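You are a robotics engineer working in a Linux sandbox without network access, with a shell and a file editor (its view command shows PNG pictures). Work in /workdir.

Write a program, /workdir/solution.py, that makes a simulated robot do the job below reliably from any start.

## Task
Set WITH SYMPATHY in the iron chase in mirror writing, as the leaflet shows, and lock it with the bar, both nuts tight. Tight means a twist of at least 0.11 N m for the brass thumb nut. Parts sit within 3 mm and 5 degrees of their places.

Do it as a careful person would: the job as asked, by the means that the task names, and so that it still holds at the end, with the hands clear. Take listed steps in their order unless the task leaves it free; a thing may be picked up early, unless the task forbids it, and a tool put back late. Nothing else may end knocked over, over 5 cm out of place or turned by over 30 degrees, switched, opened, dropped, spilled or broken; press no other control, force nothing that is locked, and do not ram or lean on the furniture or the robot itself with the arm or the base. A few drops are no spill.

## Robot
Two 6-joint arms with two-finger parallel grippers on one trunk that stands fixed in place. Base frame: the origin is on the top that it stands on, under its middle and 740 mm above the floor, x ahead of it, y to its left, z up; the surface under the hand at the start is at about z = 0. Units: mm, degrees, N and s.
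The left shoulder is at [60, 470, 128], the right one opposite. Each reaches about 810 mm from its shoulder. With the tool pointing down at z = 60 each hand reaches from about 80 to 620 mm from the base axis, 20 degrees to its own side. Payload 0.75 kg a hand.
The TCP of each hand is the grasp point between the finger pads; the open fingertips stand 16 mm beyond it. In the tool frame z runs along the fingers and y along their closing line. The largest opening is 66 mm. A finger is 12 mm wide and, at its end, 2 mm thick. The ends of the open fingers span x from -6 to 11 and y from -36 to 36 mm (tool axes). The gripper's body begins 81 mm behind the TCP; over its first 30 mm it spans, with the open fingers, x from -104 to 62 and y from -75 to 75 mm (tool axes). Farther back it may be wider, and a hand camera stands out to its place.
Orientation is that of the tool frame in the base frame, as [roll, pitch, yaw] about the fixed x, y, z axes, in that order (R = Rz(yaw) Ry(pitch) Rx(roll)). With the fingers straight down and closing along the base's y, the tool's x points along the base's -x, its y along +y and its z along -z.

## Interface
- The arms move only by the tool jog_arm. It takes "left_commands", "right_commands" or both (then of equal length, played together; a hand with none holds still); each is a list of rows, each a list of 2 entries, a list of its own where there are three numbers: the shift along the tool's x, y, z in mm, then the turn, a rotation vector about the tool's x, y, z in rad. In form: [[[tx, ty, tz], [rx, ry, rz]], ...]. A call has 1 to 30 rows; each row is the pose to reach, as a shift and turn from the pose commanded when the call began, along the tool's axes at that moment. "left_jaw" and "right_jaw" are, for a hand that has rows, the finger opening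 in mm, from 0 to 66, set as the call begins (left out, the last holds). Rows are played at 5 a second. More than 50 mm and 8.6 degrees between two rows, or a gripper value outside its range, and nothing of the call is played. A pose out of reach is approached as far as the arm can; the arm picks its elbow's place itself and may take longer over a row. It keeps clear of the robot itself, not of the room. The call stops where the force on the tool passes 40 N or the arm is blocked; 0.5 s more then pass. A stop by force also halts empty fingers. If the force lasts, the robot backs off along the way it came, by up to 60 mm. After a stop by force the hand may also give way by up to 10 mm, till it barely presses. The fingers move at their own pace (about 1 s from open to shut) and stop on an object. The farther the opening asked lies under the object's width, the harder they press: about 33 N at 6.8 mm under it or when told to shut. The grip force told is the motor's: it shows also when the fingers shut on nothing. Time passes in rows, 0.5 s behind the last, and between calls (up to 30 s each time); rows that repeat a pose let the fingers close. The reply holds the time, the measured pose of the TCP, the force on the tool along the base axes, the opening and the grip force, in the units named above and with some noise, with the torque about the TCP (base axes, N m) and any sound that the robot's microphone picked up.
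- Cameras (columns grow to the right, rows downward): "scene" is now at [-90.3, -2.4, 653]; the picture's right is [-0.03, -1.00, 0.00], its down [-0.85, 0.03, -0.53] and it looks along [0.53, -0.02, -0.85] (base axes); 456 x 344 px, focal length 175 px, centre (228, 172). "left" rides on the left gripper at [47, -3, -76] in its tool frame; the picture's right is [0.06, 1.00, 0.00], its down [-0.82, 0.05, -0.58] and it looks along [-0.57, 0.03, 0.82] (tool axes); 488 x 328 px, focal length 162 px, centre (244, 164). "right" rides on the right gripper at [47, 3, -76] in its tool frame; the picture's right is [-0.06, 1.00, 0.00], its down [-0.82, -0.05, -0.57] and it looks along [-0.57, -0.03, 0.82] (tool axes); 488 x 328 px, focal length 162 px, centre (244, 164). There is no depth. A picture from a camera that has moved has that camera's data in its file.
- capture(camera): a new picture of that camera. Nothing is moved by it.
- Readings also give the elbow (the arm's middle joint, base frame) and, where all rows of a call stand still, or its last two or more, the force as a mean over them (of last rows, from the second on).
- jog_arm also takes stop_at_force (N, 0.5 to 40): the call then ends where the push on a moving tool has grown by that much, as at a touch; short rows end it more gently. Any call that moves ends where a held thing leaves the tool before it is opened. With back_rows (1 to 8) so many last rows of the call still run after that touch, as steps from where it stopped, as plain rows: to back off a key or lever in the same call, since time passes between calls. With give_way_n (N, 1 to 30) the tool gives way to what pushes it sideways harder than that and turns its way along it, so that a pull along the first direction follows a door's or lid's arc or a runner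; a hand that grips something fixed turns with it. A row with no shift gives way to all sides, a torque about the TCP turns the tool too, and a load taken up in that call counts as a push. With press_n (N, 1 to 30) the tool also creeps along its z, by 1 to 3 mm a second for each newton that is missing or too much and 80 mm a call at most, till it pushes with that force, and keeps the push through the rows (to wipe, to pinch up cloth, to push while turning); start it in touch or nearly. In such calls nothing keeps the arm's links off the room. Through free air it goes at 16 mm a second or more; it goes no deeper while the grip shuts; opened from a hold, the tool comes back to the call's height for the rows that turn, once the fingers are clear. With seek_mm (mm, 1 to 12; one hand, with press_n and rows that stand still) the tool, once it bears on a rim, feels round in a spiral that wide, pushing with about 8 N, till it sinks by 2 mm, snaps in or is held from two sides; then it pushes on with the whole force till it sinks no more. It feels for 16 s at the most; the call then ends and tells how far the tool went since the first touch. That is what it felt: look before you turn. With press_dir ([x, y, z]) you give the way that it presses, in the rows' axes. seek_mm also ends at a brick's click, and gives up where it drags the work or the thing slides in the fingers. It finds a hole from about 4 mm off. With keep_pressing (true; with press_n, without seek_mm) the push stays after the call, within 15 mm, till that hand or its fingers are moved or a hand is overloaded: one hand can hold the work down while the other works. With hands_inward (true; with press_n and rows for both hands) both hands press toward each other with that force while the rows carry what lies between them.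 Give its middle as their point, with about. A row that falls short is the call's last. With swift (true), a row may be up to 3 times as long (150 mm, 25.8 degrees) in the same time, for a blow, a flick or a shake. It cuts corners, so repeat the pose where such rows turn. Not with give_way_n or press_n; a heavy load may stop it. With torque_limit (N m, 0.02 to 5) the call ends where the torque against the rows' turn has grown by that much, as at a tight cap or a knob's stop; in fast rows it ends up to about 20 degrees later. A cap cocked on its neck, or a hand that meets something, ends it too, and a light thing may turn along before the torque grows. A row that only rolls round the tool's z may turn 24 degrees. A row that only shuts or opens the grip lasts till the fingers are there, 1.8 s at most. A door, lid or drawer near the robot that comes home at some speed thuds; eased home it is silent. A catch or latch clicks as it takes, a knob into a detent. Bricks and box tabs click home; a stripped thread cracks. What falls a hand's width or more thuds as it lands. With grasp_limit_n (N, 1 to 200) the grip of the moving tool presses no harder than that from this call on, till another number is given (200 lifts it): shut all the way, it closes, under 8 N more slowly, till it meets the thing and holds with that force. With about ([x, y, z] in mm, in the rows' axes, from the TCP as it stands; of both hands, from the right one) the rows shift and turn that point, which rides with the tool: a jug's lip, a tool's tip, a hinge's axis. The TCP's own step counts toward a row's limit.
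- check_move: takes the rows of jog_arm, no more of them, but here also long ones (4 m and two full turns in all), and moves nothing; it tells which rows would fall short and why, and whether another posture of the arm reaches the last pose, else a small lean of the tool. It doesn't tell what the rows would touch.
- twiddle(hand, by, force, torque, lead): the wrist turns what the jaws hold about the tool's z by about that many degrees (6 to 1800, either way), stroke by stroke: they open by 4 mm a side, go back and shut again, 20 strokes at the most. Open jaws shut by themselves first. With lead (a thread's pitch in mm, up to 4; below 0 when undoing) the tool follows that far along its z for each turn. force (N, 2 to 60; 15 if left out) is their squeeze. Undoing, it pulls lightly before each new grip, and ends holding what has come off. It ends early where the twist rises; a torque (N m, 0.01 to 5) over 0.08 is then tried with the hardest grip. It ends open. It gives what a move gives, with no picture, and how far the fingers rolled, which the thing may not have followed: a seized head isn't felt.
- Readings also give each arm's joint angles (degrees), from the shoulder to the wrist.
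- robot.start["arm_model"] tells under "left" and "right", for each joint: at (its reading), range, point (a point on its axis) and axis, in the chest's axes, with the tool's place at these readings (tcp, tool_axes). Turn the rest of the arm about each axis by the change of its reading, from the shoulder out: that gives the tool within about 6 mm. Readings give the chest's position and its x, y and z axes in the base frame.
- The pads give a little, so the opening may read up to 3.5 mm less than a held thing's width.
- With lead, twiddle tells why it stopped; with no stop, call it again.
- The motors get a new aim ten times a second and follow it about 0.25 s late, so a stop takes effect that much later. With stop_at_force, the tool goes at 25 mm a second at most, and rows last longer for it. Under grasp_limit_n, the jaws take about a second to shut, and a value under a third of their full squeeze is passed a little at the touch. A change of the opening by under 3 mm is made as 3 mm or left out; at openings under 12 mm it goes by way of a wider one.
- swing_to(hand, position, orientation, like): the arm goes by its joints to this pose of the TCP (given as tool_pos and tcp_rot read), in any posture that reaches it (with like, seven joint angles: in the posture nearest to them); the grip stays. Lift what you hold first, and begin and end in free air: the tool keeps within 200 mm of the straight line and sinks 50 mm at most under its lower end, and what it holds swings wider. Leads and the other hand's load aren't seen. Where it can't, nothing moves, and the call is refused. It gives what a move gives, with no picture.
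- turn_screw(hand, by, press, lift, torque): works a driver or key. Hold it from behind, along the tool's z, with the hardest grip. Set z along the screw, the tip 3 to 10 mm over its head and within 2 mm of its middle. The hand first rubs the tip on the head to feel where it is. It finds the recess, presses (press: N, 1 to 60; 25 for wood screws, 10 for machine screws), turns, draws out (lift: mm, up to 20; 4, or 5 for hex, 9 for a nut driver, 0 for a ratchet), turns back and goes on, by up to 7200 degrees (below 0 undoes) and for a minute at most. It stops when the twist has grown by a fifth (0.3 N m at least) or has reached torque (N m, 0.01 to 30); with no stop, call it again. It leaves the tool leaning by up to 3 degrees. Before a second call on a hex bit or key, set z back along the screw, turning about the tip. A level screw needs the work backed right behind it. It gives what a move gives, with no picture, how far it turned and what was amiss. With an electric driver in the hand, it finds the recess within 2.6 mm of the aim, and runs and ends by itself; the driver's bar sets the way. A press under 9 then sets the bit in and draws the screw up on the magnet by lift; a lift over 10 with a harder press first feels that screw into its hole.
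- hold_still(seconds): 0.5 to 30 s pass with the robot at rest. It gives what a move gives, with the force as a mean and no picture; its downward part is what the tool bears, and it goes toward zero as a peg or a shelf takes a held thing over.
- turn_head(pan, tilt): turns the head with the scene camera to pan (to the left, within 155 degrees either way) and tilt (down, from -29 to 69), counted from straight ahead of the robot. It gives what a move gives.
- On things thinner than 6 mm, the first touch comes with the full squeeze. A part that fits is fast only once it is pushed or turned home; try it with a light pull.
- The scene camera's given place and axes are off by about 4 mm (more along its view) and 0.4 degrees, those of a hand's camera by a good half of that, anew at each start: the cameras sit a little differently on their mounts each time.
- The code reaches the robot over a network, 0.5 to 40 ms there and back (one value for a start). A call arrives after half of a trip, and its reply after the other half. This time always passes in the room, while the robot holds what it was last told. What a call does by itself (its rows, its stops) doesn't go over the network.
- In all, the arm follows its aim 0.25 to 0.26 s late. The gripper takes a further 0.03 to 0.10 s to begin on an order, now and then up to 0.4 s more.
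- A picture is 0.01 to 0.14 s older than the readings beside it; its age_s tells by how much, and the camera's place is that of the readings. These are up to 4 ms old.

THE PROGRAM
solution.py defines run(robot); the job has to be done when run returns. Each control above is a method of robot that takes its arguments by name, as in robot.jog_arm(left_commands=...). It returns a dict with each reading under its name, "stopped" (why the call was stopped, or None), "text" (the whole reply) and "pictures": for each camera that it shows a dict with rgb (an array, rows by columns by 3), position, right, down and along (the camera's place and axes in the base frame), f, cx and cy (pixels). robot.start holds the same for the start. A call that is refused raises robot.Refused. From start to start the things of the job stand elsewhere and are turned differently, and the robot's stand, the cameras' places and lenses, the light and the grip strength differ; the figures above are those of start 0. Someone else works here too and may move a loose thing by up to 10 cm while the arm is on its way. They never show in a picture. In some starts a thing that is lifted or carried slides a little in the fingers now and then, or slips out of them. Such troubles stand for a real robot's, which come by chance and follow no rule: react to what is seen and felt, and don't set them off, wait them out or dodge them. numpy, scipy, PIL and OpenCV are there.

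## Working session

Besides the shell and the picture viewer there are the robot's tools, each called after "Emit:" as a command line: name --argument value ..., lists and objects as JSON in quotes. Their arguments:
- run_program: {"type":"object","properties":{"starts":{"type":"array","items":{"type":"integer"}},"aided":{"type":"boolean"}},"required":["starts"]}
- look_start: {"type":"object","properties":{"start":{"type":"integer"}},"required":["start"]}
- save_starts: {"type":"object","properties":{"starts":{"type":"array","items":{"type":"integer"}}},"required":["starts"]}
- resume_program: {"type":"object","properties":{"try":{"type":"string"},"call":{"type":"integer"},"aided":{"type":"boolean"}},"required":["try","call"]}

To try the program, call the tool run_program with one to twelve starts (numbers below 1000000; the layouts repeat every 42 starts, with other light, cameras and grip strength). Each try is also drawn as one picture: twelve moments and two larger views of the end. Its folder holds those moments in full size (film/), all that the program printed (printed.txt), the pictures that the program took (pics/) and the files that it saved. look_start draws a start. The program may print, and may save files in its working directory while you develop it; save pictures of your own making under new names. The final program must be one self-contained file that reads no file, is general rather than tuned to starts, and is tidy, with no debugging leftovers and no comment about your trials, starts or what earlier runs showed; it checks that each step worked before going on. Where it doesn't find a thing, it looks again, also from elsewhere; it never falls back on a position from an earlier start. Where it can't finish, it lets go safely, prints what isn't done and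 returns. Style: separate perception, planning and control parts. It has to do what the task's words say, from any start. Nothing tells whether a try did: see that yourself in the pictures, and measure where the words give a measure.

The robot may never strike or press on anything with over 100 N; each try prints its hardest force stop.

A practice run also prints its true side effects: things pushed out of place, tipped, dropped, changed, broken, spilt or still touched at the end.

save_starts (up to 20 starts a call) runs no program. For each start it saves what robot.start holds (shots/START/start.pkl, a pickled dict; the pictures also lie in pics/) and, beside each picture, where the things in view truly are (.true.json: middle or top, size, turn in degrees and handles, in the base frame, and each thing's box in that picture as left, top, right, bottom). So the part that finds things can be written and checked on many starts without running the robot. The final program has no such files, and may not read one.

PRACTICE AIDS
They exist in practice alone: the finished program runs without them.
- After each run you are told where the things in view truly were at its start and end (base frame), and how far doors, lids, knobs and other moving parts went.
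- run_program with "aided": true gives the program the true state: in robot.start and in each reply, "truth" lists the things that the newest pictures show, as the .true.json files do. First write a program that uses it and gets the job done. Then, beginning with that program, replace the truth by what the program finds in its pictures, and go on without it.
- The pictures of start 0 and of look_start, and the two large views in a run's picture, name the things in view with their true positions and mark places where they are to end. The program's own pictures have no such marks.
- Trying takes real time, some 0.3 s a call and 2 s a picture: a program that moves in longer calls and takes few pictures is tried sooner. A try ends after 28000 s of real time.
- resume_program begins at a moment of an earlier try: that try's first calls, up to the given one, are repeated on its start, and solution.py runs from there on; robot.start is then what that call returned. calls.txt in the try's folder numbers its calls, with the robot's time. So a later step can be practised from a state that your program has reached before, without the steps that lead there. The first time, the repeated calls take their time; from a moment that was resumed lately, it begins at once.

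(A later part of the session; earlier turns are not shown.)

```bash
cd /workdir && ls && ls dev src && cat dev/devhead.py && cat dev/build.sh && wc -l src/*
```

```text
dev
pics
runs
shots
solution.py
src
start0
tmp
dev:
__pycache__
base.py
build.sh
crop.py
data.py
devhead.py
e_disc.py
e_loc.py
ed.py
efit.py
end.py
grid.py
lg.sh
ov.sh
plot.py
replay.py
sol.py
state.py
unused.py
x_bar0.py
x_close.py
x_drop.py
x_fine.py
x_hold.py
x_nut0.py
x_probe.py
x_push.py
x_roll.py
x_survey.py
xlib.py

src:
10_geometry.py
20_shapes.py
30_camera.py
40_parts.py
50_chain.py
60_plan.py
70_arm.py
80_job.py


import sys, time, pickle, os
sys.path.insert(0, '/workdir/dev')
from base import Logged
np.set_printoptions(precision=2, suppress=True, linewidth=200)
cv2.setNumThreads(1)
_log = open('dev.txt' if '/runs/' in os.getcwd() else os.environ.get('DEVLOG', '/dev/null'), 'w', buffering=1)
KIND, STOP, START, DD = ["survey"], [99], [0], np.array([1, 1, 1, 57.3, 57.3, 57.3])
def say(*a): print(*a, file=_log)
def desc(p): return f"{p.shape.name}({p.centre[0]:.1f},{p.centre[1]:.1f},{p.centre[2]:.1f}) y{heading(p.frame)/DEG:.0f} t{lean(p.frame)/DEG:.0f} m{p.match:.2f} g{p.gain:.0f} v{len(p.views)}{'F' * p.flat}{'?' * (not p.sure)}"
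def rep(a, label, T):
    r = a.reply; t = a.tool()
    say(label, 't', r['clock'], (difference(t, T) * DD).round(1), 'F', r[a.name + '_wrist_force'], 'o', r[a.name + '_opening'], r[a.name + '_grasp_force'])
def snap(st):
    sc=st.scout
    return dict(clock=max(a.reply["clock"] for a in sc.arms), base=sc.planner.base, leaflet=getattr(sc.bench,"leaflet",None),
      parts=[dict(name=p.shape.name,frame=p.frame.copy(),match=p.match,flat=p.flat,set=p.set,sure=p.sure,studies=p.studies) for p in sc.bench.parts],
      filled=[sc.bench.parts.index(p) if p in sc.bench.parts else None for p in st.filled],
      arms=[dict(values=a.calibration.values.copy(),joints=a.joints.copy(),aim=a.aim.copy(),anchor=a.anchor.copy(),parked=a.parked) for a in sc.arms],
      failures=[(a.name,f) for a,f in sc.planner.failures])
#!/bin/bash
# build.sh [extra python line] : dev build; build.sh final : tidy build
cd /workdir
cat src/*.py dev/devhead.py > dev/sol.py
if [ "$1" = final ]; then cat src/*.py | grep -v '#dev$' > solution.py
elif [ -f "$1" ]; then cat dev/sol.py "$1" > solution.py
else (cat dev/sol.py; echo "$1") > solution.py; fi
python3 -c "import ast;ast.parse(open('solution.py').read())"; python3 -m pyflakes solution.py 2>/dev/null | head
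    96 src/10_geometry.py
   274 src/20_shapes.py
   339 src/30_camera.py
   477 src/40_parts.py
    62 src/50_chain.py
   337 src/60_plan.py
   201 src/70_arm.py
   745 src/80_job.py
  2531 total
```

```bash
cd /workdir && sed -i 's/^import sys, time, pickle, os/import sys, time, pickle, os, traceback/' dev/devhead.py && cat src/80_job.py
```

```text
class Scout:
    """Moves the hands about and keeps the bench's parts up to date from their pictures."""

    NEAR = np.array([[-225.0, -480.0], [205.0, 480.0]])
    WIDE = np.array([[-325.0, -560.0], [295.0, 560.0]])

    def __init__(self, robot):
        base = inverse(self._find_mat(robot))
        self.robot, self.bench = robot, Bench()
        self.arms = [Arm(robot, name, base) for name in ('left', 'right')]
        self.planner = Planner(self.bench, self.arms, base)

    @staticmethod
    def _find_mat(robot):
        mat = find_mat(robot.start['pictures']['scene'])
        for pan, tilt in itertools.product((0, 25, -25), (58, 45)):
            if mat is None:
                robot.turn_head(pan=pan, tilt=tilt)
                mat = find_mat(robot.capture(camera='scene')['pictures']['scene'])
        if mat is None:
            raise Trouble('the mat was not found')
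        return mat

    def _go(self, arm, goal, **options):
        if not arm.in_step:
            arm.resume_aim()
        if np.linalg.norm(goal[:3, 3] - arm.tool()[:3, 3]) > 150:
            arm.anchor = np.eye(4)
        load = load_points(arm.load.shape, arm.held) if arm.load else None
        path = (self.planner.route(arm, arm.joints, goal, load, arm.load)
                or self.planner.route(arm, arm.joints, goal, load, arm.load, room=0.1))
        if path is None:
            raise Trouble(f'no free way for the {arm.name} arm')
        arm.parked = False
        arm.follow(path, 50 if arm.load else 70, rest=1, **options)

    def park(self, arm):
        if not arm.parked:
            self._go(arm, arm.calibration.shoulder @ pose(tool_down(0), (250, 0, 90)))
            arm.parked = True

    def travel(self, arm, goal, jaw=None):
        """Takes a hand to a pose through free air, with the other arm out of the way."""
        for other in self.arms:
            if other is not arm:
                self.park(other)
        self._go(arm, goal, **({} if jaw is None else {arm.name + '_jaw': jaw}))

    def back_off(self, arm):
        """Draws a hand out of the parts: an empty one along its fingers, a loaded one straight up."""
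        if not arm.in_step:
            arm.resume_aim()
        tool = arm.tool()
        if arm.load:
            rise = SAFE_HEIGHT - 12 - apply(tool @ arm.held, arm.load.shape.corners)[:, 2].min()
            if rise > 0:
                arm.reach(shift(z=min(rise, 15)) @ tool, 8, free=False)
                path = [joints for joints in arm.line(shift(z=rise) @ tool) if arm.chain.slack(joints) > 0]
                arm.follow(path + [arm.solve(backed_off(tool))], 20, free=False)
        elif apply(tool, TIP)[2] < SAFE_HEIGHT:
            arm.reach(tool @ shift(z=-12), 7)
            arm.reach(backed_off(tool), rest=1)

    def observe(self, stations):
        """The views from these arms and tool poses."""
        views = []
        for arm in sorted(self.arms, key=lambda arm: arm.parked):
            goals = [tool for taker, tool in stations if taker is arm]
            while goals:
                goals.sort(key=lambda tool: -np.abs((arm.solve(tool) - arm.joints) * (3, 3, 3, 1, 1, 0.8)).max())
                try:
                    self.travel(arm, goals.pop(), 66)
                    views.append(arm.look())
                    say('  view', arm.name, arm.tool()[:3, 3], views[-1].located, len(arm.calibration.sightings), difference(arm.tool(), arm.calibration.tool(arm.joints)) * DD)  #dev
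                except Trouble:
                    say('  view failed', sys.exc_info()[1])  #dev
                    self.back_off(arm)
        return views

    def calibrate(self):
        """Lets each arm learn its errors from the mat, starting at a corner, where no grid line can be mistaken."""
        views = []
        for arm, side in zip(self.arms, (1, -1)):
            for x, y, yaw, tilt in ((-20, 310, 45, 0), (30, 400, -60, -12), (-60, 330, -20, 12), (60, 270, 80, 0)):
                choices = [pose(tool_down(side * (yaw + more) * DEG, tilt * DEG), (x, side * y, 135))
                           for more in (0, -30, 30, -60)]
                views += self.observe([(arm, tool) for tool in choices if self.planner.strain(arm, tool) < NEVER][:1])
        return views

    def survey(self, low, high, views=()):
        """Looks over the table between two corners, forgets the loose parts that are gone and adds new ones."""
        low, high = np.maximum(low, self.WIDE[0]), np.minimum(high, self.WIDE[1])
        points = lattice(*[np.linspace(a, b, int((b - a) / 35) + 2) for a, b in zip(low, high)], [20.0])
        count = 3 + int(np.prod(high - low) / 26000)
        stations = self.planner.viewpoints(points, UP, count, (120,), (-15, 0, 15, 30), 25 + count * 1.5, views)
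        views = list(views) + self.observe(stations)
        if len(views) > count:
            views = [arm.calibration.locate(view.picture, view.opening, False)
                     for arm in self.arms for view in views if view.calibration is arm.calibration]
        for view in views_of(views, self.bench.chase.corners, 2) if self.bench.of(CHASE) else ():
            if np.linalg.norm(view.frame[:3, 3] - self.bench.chase.centre) < 240:
                self.check_chase(view)
        for part in self.bench.loose:
            if (part.centre[:2] > low).all() and (part.centre[:2] < high).all():
                chosen = views_of(views, part.corners, 7)
                if not chosen or self.bench.fit(part, chosen).match < 0.5:
                    self.bench.parts.remove(part)
        self.bench.discover(views, low, high)
        for part in [part for part in self.bench.parts if not part.sure and not part.studies]:
            self.study(part)
        say('bench', *['\n    ' + desc(part) for part in self.bench.parts])  #dev

    def take_stock(self):
        """Finds the leaflet, calibrates the arms and finds the parts; it looks again while the chase is missing."""
        for arm in self.arms:
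            self.park(arm)
        self.bench.leaflet = find_leaflet(self.robot.capture(camera='scene')['pictures']['scene'], self.planner.base)
        self.planner.fixtures.append(self.bench.leaflet)
        say('leaflet', self.bench.leaflet[0][1, 3] - self.bench.leaflet[1][1], self.bench.leaflet[0][1, 3] + self.bench.leaflet[1][1])  #dev
        views = self.calibrate()
        for _ in range(3):
            self.survey(*self.NEAR, views)
            if self.bench.of(CHASE):
                return
            views = []
        raise Trouble('the chase was not found')

    def study(self, part):
        """Looks at a part from several sides and reads it anew; drops it from the bench if nothing is there."""
        faces = np.vstack([np.eye(3), -np.eye(3)])
        normals = faces @ part.frame[:3, :3].T
        shown = normals[:, 2] > -0.5
        points = apply(part.frame, faces * part.shape.half)
        stations = self.planner.viewpoints(points[shown], normals[shown], 3, (80, 110), (-15, 0, 15, 30, 45), 25,
                                           part.views)
        views = part.views[-5:] + self.observe(stations)
        say('study', desc(part))  #dev
        self.bench.parts.remove(part)
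        found = [self.bench.refit(part.guess(), views)]
        if part.shape.name in BLOCKS:
            found = [self.bench.best_block(views, found[0].frame, part.shape.half),
                     self.bench.find_block(views, part.centre)]
        else:
            yaw = np.arctan2(-part.frame[0, 1], part.frame[1, 1])
            found.append(self.bench.find_other(part.shape, views, part.centre, yaw))
        best = max(filter(None, found), key=lambda other: other.gain, default=None)
        say('   ->', *[other and desc(other) for other in found])  #dev
        if best and best.match > 0.42 and self.bench.has_room(best):
            best.studies = part.studies + 1
            self.bench.parts.append(best)

    def search(self, shape, place):
        """Looks for a missing part in ever wider circles."""
        say('search', shape.name, place)  #dev
        count = len(self.bench.parts)
        for radius in (45, 135, 1000):
            radius += shape.half.max() - 15
            self.survey(place[:2] - radius, place[:2] + radius)
            if len(self.bench.parts) > count:
                return

    def lose(self, part, place):
        self.bench.parts.remove(part)
        self.search(part.shape, place)

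    def confirm(self, part, view, read):
        """Checks in a close view that a part is still where it was, and that a block is the one it was taken for."""
        moved = self.bench.track(part, view)
        say('    pick', moved, desc(self.bench.last))  #dev
        if moved is None:
            self.lose(part, part.centre)
        if moved is None or moved > 4:
            raise Trouble(f'the {part.shape.name} was not where it had been seen')
        if read and not self.bench.read_again(part):
            raise Trouble(f'the {part.shape.name} had been misread')
        if read and not part.sure and part.studies < 2:
            self.study(part)
            raise Trouble(f'the {part.shape.name} could not be read')

    def find_again(self, part, view, expected):
        """Measures a part that has just been put down or pushed."""
        part.frame = expected
        self.bench.refit(part, [view])
        say('    rest', desc(part), difference(part.frame, expected) * DD)  #dev
        if part.match < 0.55 or not (part.flat or within(part, self.bench.chase)):
            count = len(self.bench.parts)
            self.study(part)
            if len(self.bench.parts) < count:
                self.search(part.shape, expected[:3, 3])
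        elif part.shape.name in BLOCKS and not part.sure:
            self.bench.read_again(part)

    def check_chase(self, view):
        """Measures the chase in a view; False if it isn't where it was."""
        chase, solids = self.bench.chase, self.bench.around(self.bench.chase)
        fits = [fit_edges(chase.guess(), [view], solids, reaches, (give, give, 1e-3, 1e-5, 1e-5, give / 120))
                for give, reaches in ((0.15, (2, 1.5)), (2, (4, 2.5, 1.5)), (5, (12, 7, 4, 2.5, 1.5)))]
        best = fits[np.argmax([found.gain - doubt for found, doubt in zip(fits, (0, 5, 10))])]
        say('    chase', view.located, fits.index(best), *[f'{f.gain:.0f}' for f in fits], f'm{best.match:.2f}', best.centre[:2], f'{heading(best.frame) / DEG:.2f}')  #dev
        if best.match > 0.4:
            self.bench.move(chase, best.frame)
        return best.match > 0.4

    def view_chase(self, seen):
        """Adds views of the inside of the chase to those seen; it is searched for if they don't show it."""
        for _ in range(3):
            points = apply(self.bench.chase.frame, lattice((-45, -10, 15, 45), (-75, -25, 25, 75), [15]))
            views = self.observe(self.planner.viewpoints(points, UP, 3, (90, 120), (-15, 0, 15, 30), 30, seen))
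            if sum(map(self.check_chase, views)) > len(views) / 2:
                return seen + views
            self.find_chase()
        raise Trouble('the chase was not found again')

    def find_chase(self):
        """Finds the chase after it has been moved, with what is set in it."""
        old = self.bench.chase
        filling = [part for part in self.bench.parts if part.set]
        self.bench.parts = [part for part in self.bench.parts if part not in filling + [old]]
        self.survey(old.centre[:2] - 220, old.centre[:2] + 220)
        new = (self.bench.of(CHASE) or [old])[0]
        self.bench.parts = [part for part in self.bench.parts if not within(part, new)] + filling + [old]
        self.bench.move(old, new.frame)


class Setter:
    """Picks the parts and sets them in the chase."""

    def __init__(self, scout):
        self.scout, self.bench, self.planner = scout, scout.bench, scout.planner
        self.filled, self.started, self.in_doubt, self.rolls = [None] * len(SLOTS), {}, False, 0

    def offset(self, part, index):
        """A part's shift and turn from its place, in the chase's axes."""
        frame = inverse(self.bench.chase.frame) @ part.frame
        steps = [difference(frame @ turned, SLOTS[index].frame) for turned in symmetries(part.shape)]
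        return min(steps, key=lambda step: abs(step[5])) * (1, 1, 1, 1, 1, part.shape is not NUT)

    def strays(self, part, index):
        """The least and the most that a part's corners are off their places, along the chase's axes."""
        step, corners = self.offset(part, index), part.shape.corners @ SLOTS[index].frame[:3, :3].T
        shifts = step[:3] + corners @ turn(step[3:]).T - corners
        return shifts.min(0), shifts.max(0)

    def is_placed(self, part, index):
        """Whether a part lies so near its place that what follows will bring it home."""
        (low, high), (least, most) = self.strays(part, index), {
            NUT: ((-3, -3, -3), (3, 3, 9)), BAR: ((-2.5, -2.5, -4), (2.5, 2.5, 3)),
            STRIP: ((-40, -9, -5), (5, 9, 5))}.get(part.shape, ((-4, -3, -4), (3, 7, 2.5)))
        return (low > least).all() and (high < most).all()

    def is_packed(self, strip, index):
        return self.is_placed(strip, index) and self.strays(strip, index)[0][0] > -1.2

    def mark_set(self, part, index):
        say('HOME', index, part.shape.name, self.offset(part, index) * DD, 't', max(arm.reply['clock'] for arm in self.scout.arms), f'cpu {time.process_time():.0f}')  #dev
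        self.filled[index], part.set = part, True
        self.in_doubt |= index + 1 < len(SLOTS) and SLOTS[index + 1].shape is BAR

    def enclose(self, arm, goal):
        """Brings open fingers round a part."""
        arm.reach(goal @ shift(z=-22))
        arm.settle(goal @ shift(z=-22), 1.2, 3, 3)
        arm.creep(goal)
        rep(arm, '    at', goal)  #dev
        if (inverse(arm.tool()) @ goal)[2, 3] > 6 or arm.settle(goal, 0.9, 1, 5) > 2.5:
            raise Trouble('the fingers did not get round a part')

    def take(self, move):
        """Checks that the part is as expected, grips it and lifts it."""
        part, (_, arm, grasp, opening) = move.part, move.pick
        self.scout.travel(arm, backed_off(part.frame @ grasp.entry), opening)
        KIND[0] = 'pick'  #dev
        self.scout.confirm(part, arm.look(), move.rest is None and part.shape.name in BLOCKS)
        self.enclose(arm, part.frame @ grasp.entry)
        arm.set_jaw(0)
        rep(arm, '    shut', part.frame @ grasp.entry)  #dev
        if not -4.5 < arm.opening - grasp.width < 1.5 + 12 * abs(grasp.roll):
            arm.set_jaw(opening)
            raise Trouble(f'the grip on the {part.shape.name} failed')
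        if part.shape is STRIP and (arm.opening < STRIP_NARROW) != (grasp.width < 13) and self.rolls < 8:
            self.rolls += 1
            part.frame = part.frame @ pose(ry(np.pi / 2))
            arm.set_jaw(opening)
            raise Trouble('the strip lies on another face than it seemed to')
        held = inverse(arm.tool()) @ part.frame
< truncated lines 288-442 >
...t) - (STUD_X, 0, STUD_TOP)).ravel())  #dev
            if not 1.6 < depth < 3:
                break
        return depth > 2.6

    def thread_on(self, arm, target, holes):
        """Brings the load's holes over the studs and lowers it a little, again and again till they are in."""
        above = STUD_TOP - target[2, 3] + arm.load.shape.half[2]
        self.scout.travel(arm, self._tool(arm, target, 0, 0, above + 22))
        self._aim(arm)
        for attempt in range(14):
            aside = rz(2.4 * attempt)[:2, 0] * 0.6 * max(attempt - 1, 0) ** 0.5
            arm.reach(self._tool(arm, target, *aside, above + 4), 6)
            self._aim(arm)
            arm.settle(self._tool(arm, target, *aside, above + 3), 0.45, 1.5)
            rep(arm, '    over', self._tool(arm, target, *aside, above + 3))  #dev
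            if self._peck(arm, target, aside, above, holes):
                return
        raise Trouble(f'the {arm.load.shape.name} would not go on')

    def set_bar(self, arm, target):
        """Threads the bar on the studs, dips one end in, touches the wall with it and lowers the other."""
        self.thread_on(arm, target, (-STUD_Y, STUD_Y))
        for side in (1, -1, 1, -1):
            for x, y, z in ((0, 2, 18), (0, 2, 12.5), (-0.5, -3.3, 12.5)):
                self._bring(arm, target, x, side * y, z, side * DIP, limit=NEVER)
            if self._bring(arm, target, -0.5, side * -2.2, 6, limit=NEVER)[2] < 10:
                return self.let_go(arm)
        raise Trouble('the bar does not go down')

    def set_nut(self, arm, index, target):
        self.thread_on(arm, target, (0,))
        nut, arm.load = arm.load, None
        nut.set, self.started[index] = True, [nut, 0.0]
        self.turn_nut(arm, index)

    def resume_nut(self, nut, index):
        """Takes hold again of a nut that was left on its stud."""
        nut.set, self.started[index] = True, self.started.get(index, [nut, 0.0])
        choice = self.planner.easiest([self._hold_nut(index, yaw) for yaw in np.arange(0, 360, 30) * DEG])
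        if choice is None:
            raise Trouble('the nut is out of reach')
        arm, tool = choice[0], inverse(nut.frame) @ choice[1]
        self.scout.travel(arm, backed_off(nut.frame @ tool), NUT_OPENING + 5)
        height = self._nut_height(arm, index)
        self.started[index][1] = max(self.started[index][1], (THREAD - height + 1.5) * 2 * np.pi)
        self.enclose(arm, nut.frame @ tool)
        self._grip_nut(arm)
        self.turn_nut(arm, index)

    def _nut_height(self, arm, index):
        """How far a started nut is seen to be above the bar. One that isn't on its stud is looked for."""
        view, nut = arm.look(), self.started[index][0]
        self.scout.check_chase(view)
        seen = fit_edges(nut.guess(), [view], self.bench.around(nut), (5, 3, 2, 1.5), (0.3, 0.3, 4, 1e-4, 1e-4, 1e-4))
        say('    nut', seen.match, self.offset(seen, index) * DD)  #dev
        if seen.match < 0.45:
            del self.started[index]
            self.scout.lose(nut, nut.centre)
            raise Trouble('the nut is not on its stud')
        return self.offset(seen, index)[2]

    def _grip_nut(self, arm):
        arm.set_jaw(0)
        if arm.opening < 23:
            arm.set_jaw(NUT_OPENING)
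            raise Trouble('the grip on the nut failed')

    def _hold_nut(self, index, yaw):
        """The tool's pose on a started nut, which has sunk by the thread's pitch of 1 mm for each turn."""
        nut, turned = self.started[index]
        nut.frame = self.bench.chase.frame @ shift(z=max(THREAD - turned / (2 * np.pi), 0)) @ SLOTS[index].frame
        return nut.frame @ pose(rz(yaw)) @ NUT_HOLD

    def _swivel(self, arm, index, angle, **options):
        """Takes the hand clockwise round a nut's axis. Returns the last pose aimed at."""
        start = heading(inverse(self._hold_nut(index, 0) @ inverse(NUT_HOLD)) @ arm.tool() @ inverse(NUT_HOLD))
        yaws = np.linspace(start, start - angle, 2 + int(abs(angle) / (15 * DEG)))
        tools = [self._hold_nut(index, yaw) for yaw in yaws[1:]]
        arm.follow([arm.solve(tool) for tool in tools], 70, free=False, **options)
        return tools[-1]

    def _stroke(self, arm, index, end):
        """Turns a gripped nut till the wrist's roll is at an end, by small steps near the bar. True if it is tight."""
        twists = [0.0]
        while arm.joints[5] < end - 3 * DEG:
            start, free_run = arm.joints[5], THREAD * 2 * np.pi - self.started[index][1]
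            angle = min(end - start, max(free_run, (4 if twists[-1] > 0.05 else 10) * DEG))
            self._swivel(arm, index, angle, **({'torque_limit': 0.15} if angle > 20 * DEG else {}))
            self.started[index][1] += arm.joints[5] - start
            twists.append(arm.twist())
            rep(arm, f'      turn {self.started[index][1] / DEG:.0f} tw {twists[-1]:.2f} {arm.reply[arm.name + "_torque"][2]}', arm.tool())  #dev
            if twists[-1] > 0.24 or max(twists[:-3], default=0) > max(0.13, max(twists[-3:]) - 0.01):
                return True
        return False

    def turn_nut(self, arm, index):
        """Screws down the nut between the fingers, stroke by stroke."""
        low, high = arm.roll_range()
        say('    range', low / DEG, high / DEG, arm.joints / DEG)  #dev
        try:
            while not self._stroke(arm, index, high):
                if self.started[index][1] > 10 * 2 * np.pi:
                    raise Trouble('the nut does not get tight')
                arm.set_jaw(NUT_OPENING)
                goal = self._swivel(arm, index, low - arm.joints[5])
                rep(arm, '    back', goal)  #dev
                arm.settle(goal, 1.2, 1.5, 3)
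                self._grip_nut(arm)
                rep(arm, '    shut', goal)  #dev
        finally:
            arm.set_jaw(NUT_OPENING)
        self.scout.back_off(arm)
        if self._nut_height(arm, index) < 4:
            self.mark_set(self.started[index][0], index)

    def strangers(self, index):
        """The loose parts that lie in or on the chase, save one that is in the place to be filled next."""
        return [part for part in self.bench.loose if within(part, self.bench.chase)
                and not (part.shape is SLOTS[index].shape and self.is_placed(part, index))]

    def fill(self, index):
        """Does the next step toward having a slot filled. What doesn't belong in the chase is taken out first."""
        slot, strangers = SLOTS[index], self.strangers(index)
        if index in self.started:
            return self.resume_nut(self.started[index][0], index)
        loose = [part for part in self.bench.loose if part.shape is slot.shape]
        for part in loose:
            if self.is_placed(part, index):
                return {STRIP: self.push_strip, NUT: self.resume_nut}.get(slot.shape, self.mark_set)(part, index)
        others = [part for part in strangers if part not in loose or self.in_doubt]
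        clearing = next(filter(None, map(self.planner.relay, others)), None)
        parts = [part for part in loose if part in strangers] or [part for part in loose if part.sure] or loose
        if clearing or set(others) - set(loose):
            self.carry(clearing, index, others[0])
        elif parts:
            goals = [self.bench.chase.frame @ slot.frame @ turned for turned in symmetries(slot.shape)]
            self.carry(self.planner.next_move(parts, goals), index, parts[0])
        else:
            self.look_for(slot.shape, index)

    def carry(self, move, index, wanted=None):
        """Makes a move. Without one, the part that is wanted may not lie as it is thought to."""
        if move is None:
            if wanted:
                self.scout.study(wanted)
            raise Trouble('no way was found to grip a part')
        part, arm, entry = move.part, move.pick.arm, move.part.frame @ move.pick.grasp.entry
        say(f'move {index} {desc(part)} {arm.name} cost {move.cost:.1f} open {move.pick.opening} tilt {lean(entry @ pose(ry(np.pi))) / DEG:.0f} roll {move.pick.grasp.roll / DEG:.0f}', 'direct' if move.rest is None else move.target[:3, 3])  #dev
        target = inverse(self.bench.chase.frame) @ move.target
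        try:
            self.take(move)
            if move.rest is not None:
                return self.lay_down(arm, move.target, move.rest)
            if part.shape is NUT:
                return self.set_nut(arm, index, target)
            if part.shape is BAR:
                self.set_bar(arm, target)
            elif part.shape is STRIP:
                self.set_strip(arm, index, target)
            else:
                self.set_block(arm, index, target)
            place = self.bench.chase.frame @ target
            self.check_rest(arm, part, shift(*(part.centre - place[:3, 3])[:2]) @ place)
            self.in_doubt |= not self.is_placed(part, index)
        except Trouble:
            say('trouble', sys.exc_info()[1])  #dev
            self.planner.failures.append((arm, entry))
            if arm.load:
                self.in_doubt |= move.rest is None
                self.put_back(arm)
            raise

    def put_back(self, arm):
        """After trouble, lays what a hand still holds on the mat, or looks for what it has lost."""
        part = arm.load
        for _ in range(3):
            with contextlib.suppress(Trouble):
                arm.set_jaw(0)
                if arm.opening < 5:
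                    break
                self.scout.back_off(arm)
                move = self.planner.unload(arm)
                if move:
                    self.lay_down(arm, move.target, move.rest)
            if not arm.load:
                return
        place = arm.tool()[:3, 3]
        self.empty_hand(arm)
        self.scout.lose(part, place)

    def empty_hand(self, arm):
        """Lowers what a hand may hold straight down, lets go of it and backs off."""
        if arm.load and arm.opening > 5:
            bottom = apply(arm.tool() @ arm.held, arm.load.shape.corners)[:, 2].min()
            with contextlib.suppress(Trouble):
                arm.creep(shift(z=self.bench.level(arm.tool()[:3, 3]) - bottom) @ arm.tool())
        if arm.load:
            arm.load = None
            arm.set_jaw(arm.opening + 10)
        self.scout.back_off(arm)

    def look_for(self, shape, index):
        """Looks closer at the parts that may have been misread, turns them up, or else looks everywhere."""
        doubtful = [part for part in self.bench.loose if part.shape.colour == shape.colour == WOOD
                    and (not part.sure or len(self.bench.of(part.shape)) > NEEDED[part.shape])]
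        doubtful.sort(key=lambda part: (part.studies, abs(part.shape.half[0] - shape.half[0])))
        face_down = [part for part in doubtful if not part.sure and part.studies < 6 and part.match > 0.55
                     and lean(part.frame) > 45 * DEG and np.abs(part.shape.half - shape.half).max() < 2.5]
        if doubtful and doubtful[0].studies < 2:
            self.scout.study(doubtful[0])
        elif face_down:
            face_down[0].studies += 1
            self.carry(self.planner.relay(face_down[0]), index)
        else:
            self.scout.survey(*self.scout.WIDE)

    def is_home(self, index, views):
        """Whether the views show a set part in its place. A strip is hidden by what follows it."""
        part = self.filled[index]
        if part.shape is STRIP and self.filled[index + 1]:
            return True
        seen, views = part.guess(), views_of(views, part.corners, 4)
        self.bench.parts[self.bench.parts.index(part)] = seen
        self.bench.refit(seen, views)
        legible = legibility(seen, views, self.bench.around(seen)) if part.shape.name in BLOCKS else 1
        self.bench.parts[self.bench.parts.index(seen)] = part
        say('    home', index, desc(seen), f'l{legible:.2f}', *self.strays(seen, index))  #dev
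        lies_right = self.is_packed if part.shape is STRIP else self.is_placed
        home = seen.match > 0.42 and legible > 0.3 and lies_right(seen, index)
        part.frame = seen.frame if home else part.frame
        return home

    def faults(self):
        """Looks the chase over, twice if need be. Returns the filled slots whose parts aren't right."""
        views, faults = [], [index for index, part in enumerate(self.filled) if part]
        for _ in range(2):
            views = self.scout.view_chase(views)
            faults = [index for index in faults if not self.is_home(index, views)]
            if not faults:
                break
        return faults

    def mend(self):
        """While no nut is on, takes a part that isn't right, and all that was set after it, for loose again."""
        self.in_doubt, faults = False, self.faults()
        say('mend', faults)  #dev
        if faults and not self.started:
            undone = list(filter(None, self.filled[faults[0]:]))
            self.filled[faults[0]:] = [None] * (len(SLOTS) - faults[0])
            for part in undone:
                part.set = False
            self.scout.study(undone[0])

    def work(self):
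        """Fills the slots in their order; the chase is looked over before it is locked and when things go wrong."""
        steps = collections.Counter()
        for k in range(START[0]): self.filled[k] = False  #dev
        while None in self.filled:
            index = self.filled.index(None)
            self.scout.arms[0].robot.note('state', state=snap(self))  #dev
            if index >= STOP[0]: return  #dev
            steps[index] += 1
            if steps[index] > 24:
                raise Trouble(f'the {SLOTS[index].shape.name} could not be set')
            try:
                if self.in_doubt and not self.strangers(index) or steps[index] % 8 == 0:
                    self.mend()
                else:
                    self.fill(index)
            except Trouble:
                say('TROUBLE', sys.exc_info()[1])  #dev
                self.empty_hands()

    def empty_hands(self):
        for arm in self.scout.arms:
            with contextlib.suppress(Trouble):
                self.empty_hand(arm)

    def stand_clear(self):
        """Lets go of everything and parks the arms."""
        self.empty_hands()
        for arm in self.scout.arms:
            with contextlib.suppress(Trouble):
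                self.scout.park(arm)


def run(robot):
    robot = Logged(robot)  #dev
    try:
        setter = Setter(Scout(robot))
    except Trouble as trouble:
        print(f'Nothing is set: {trouble}.')
        return
    try:
        setter.scout.take_stock()
        setter.work()
        undone = setter.faults()
    except Exception as error:
        say(traceback.format_exc())  #dev
        print(f'Stopped: {error}.')
        undone = [index for index, part in enumerate(setter.filled) if not part]
    setter.stand_clear()
    print('Not in place: ' + ', '.join(SLOTS[index].shape.name for index in undone) if undone else 'Set and locked.')
```

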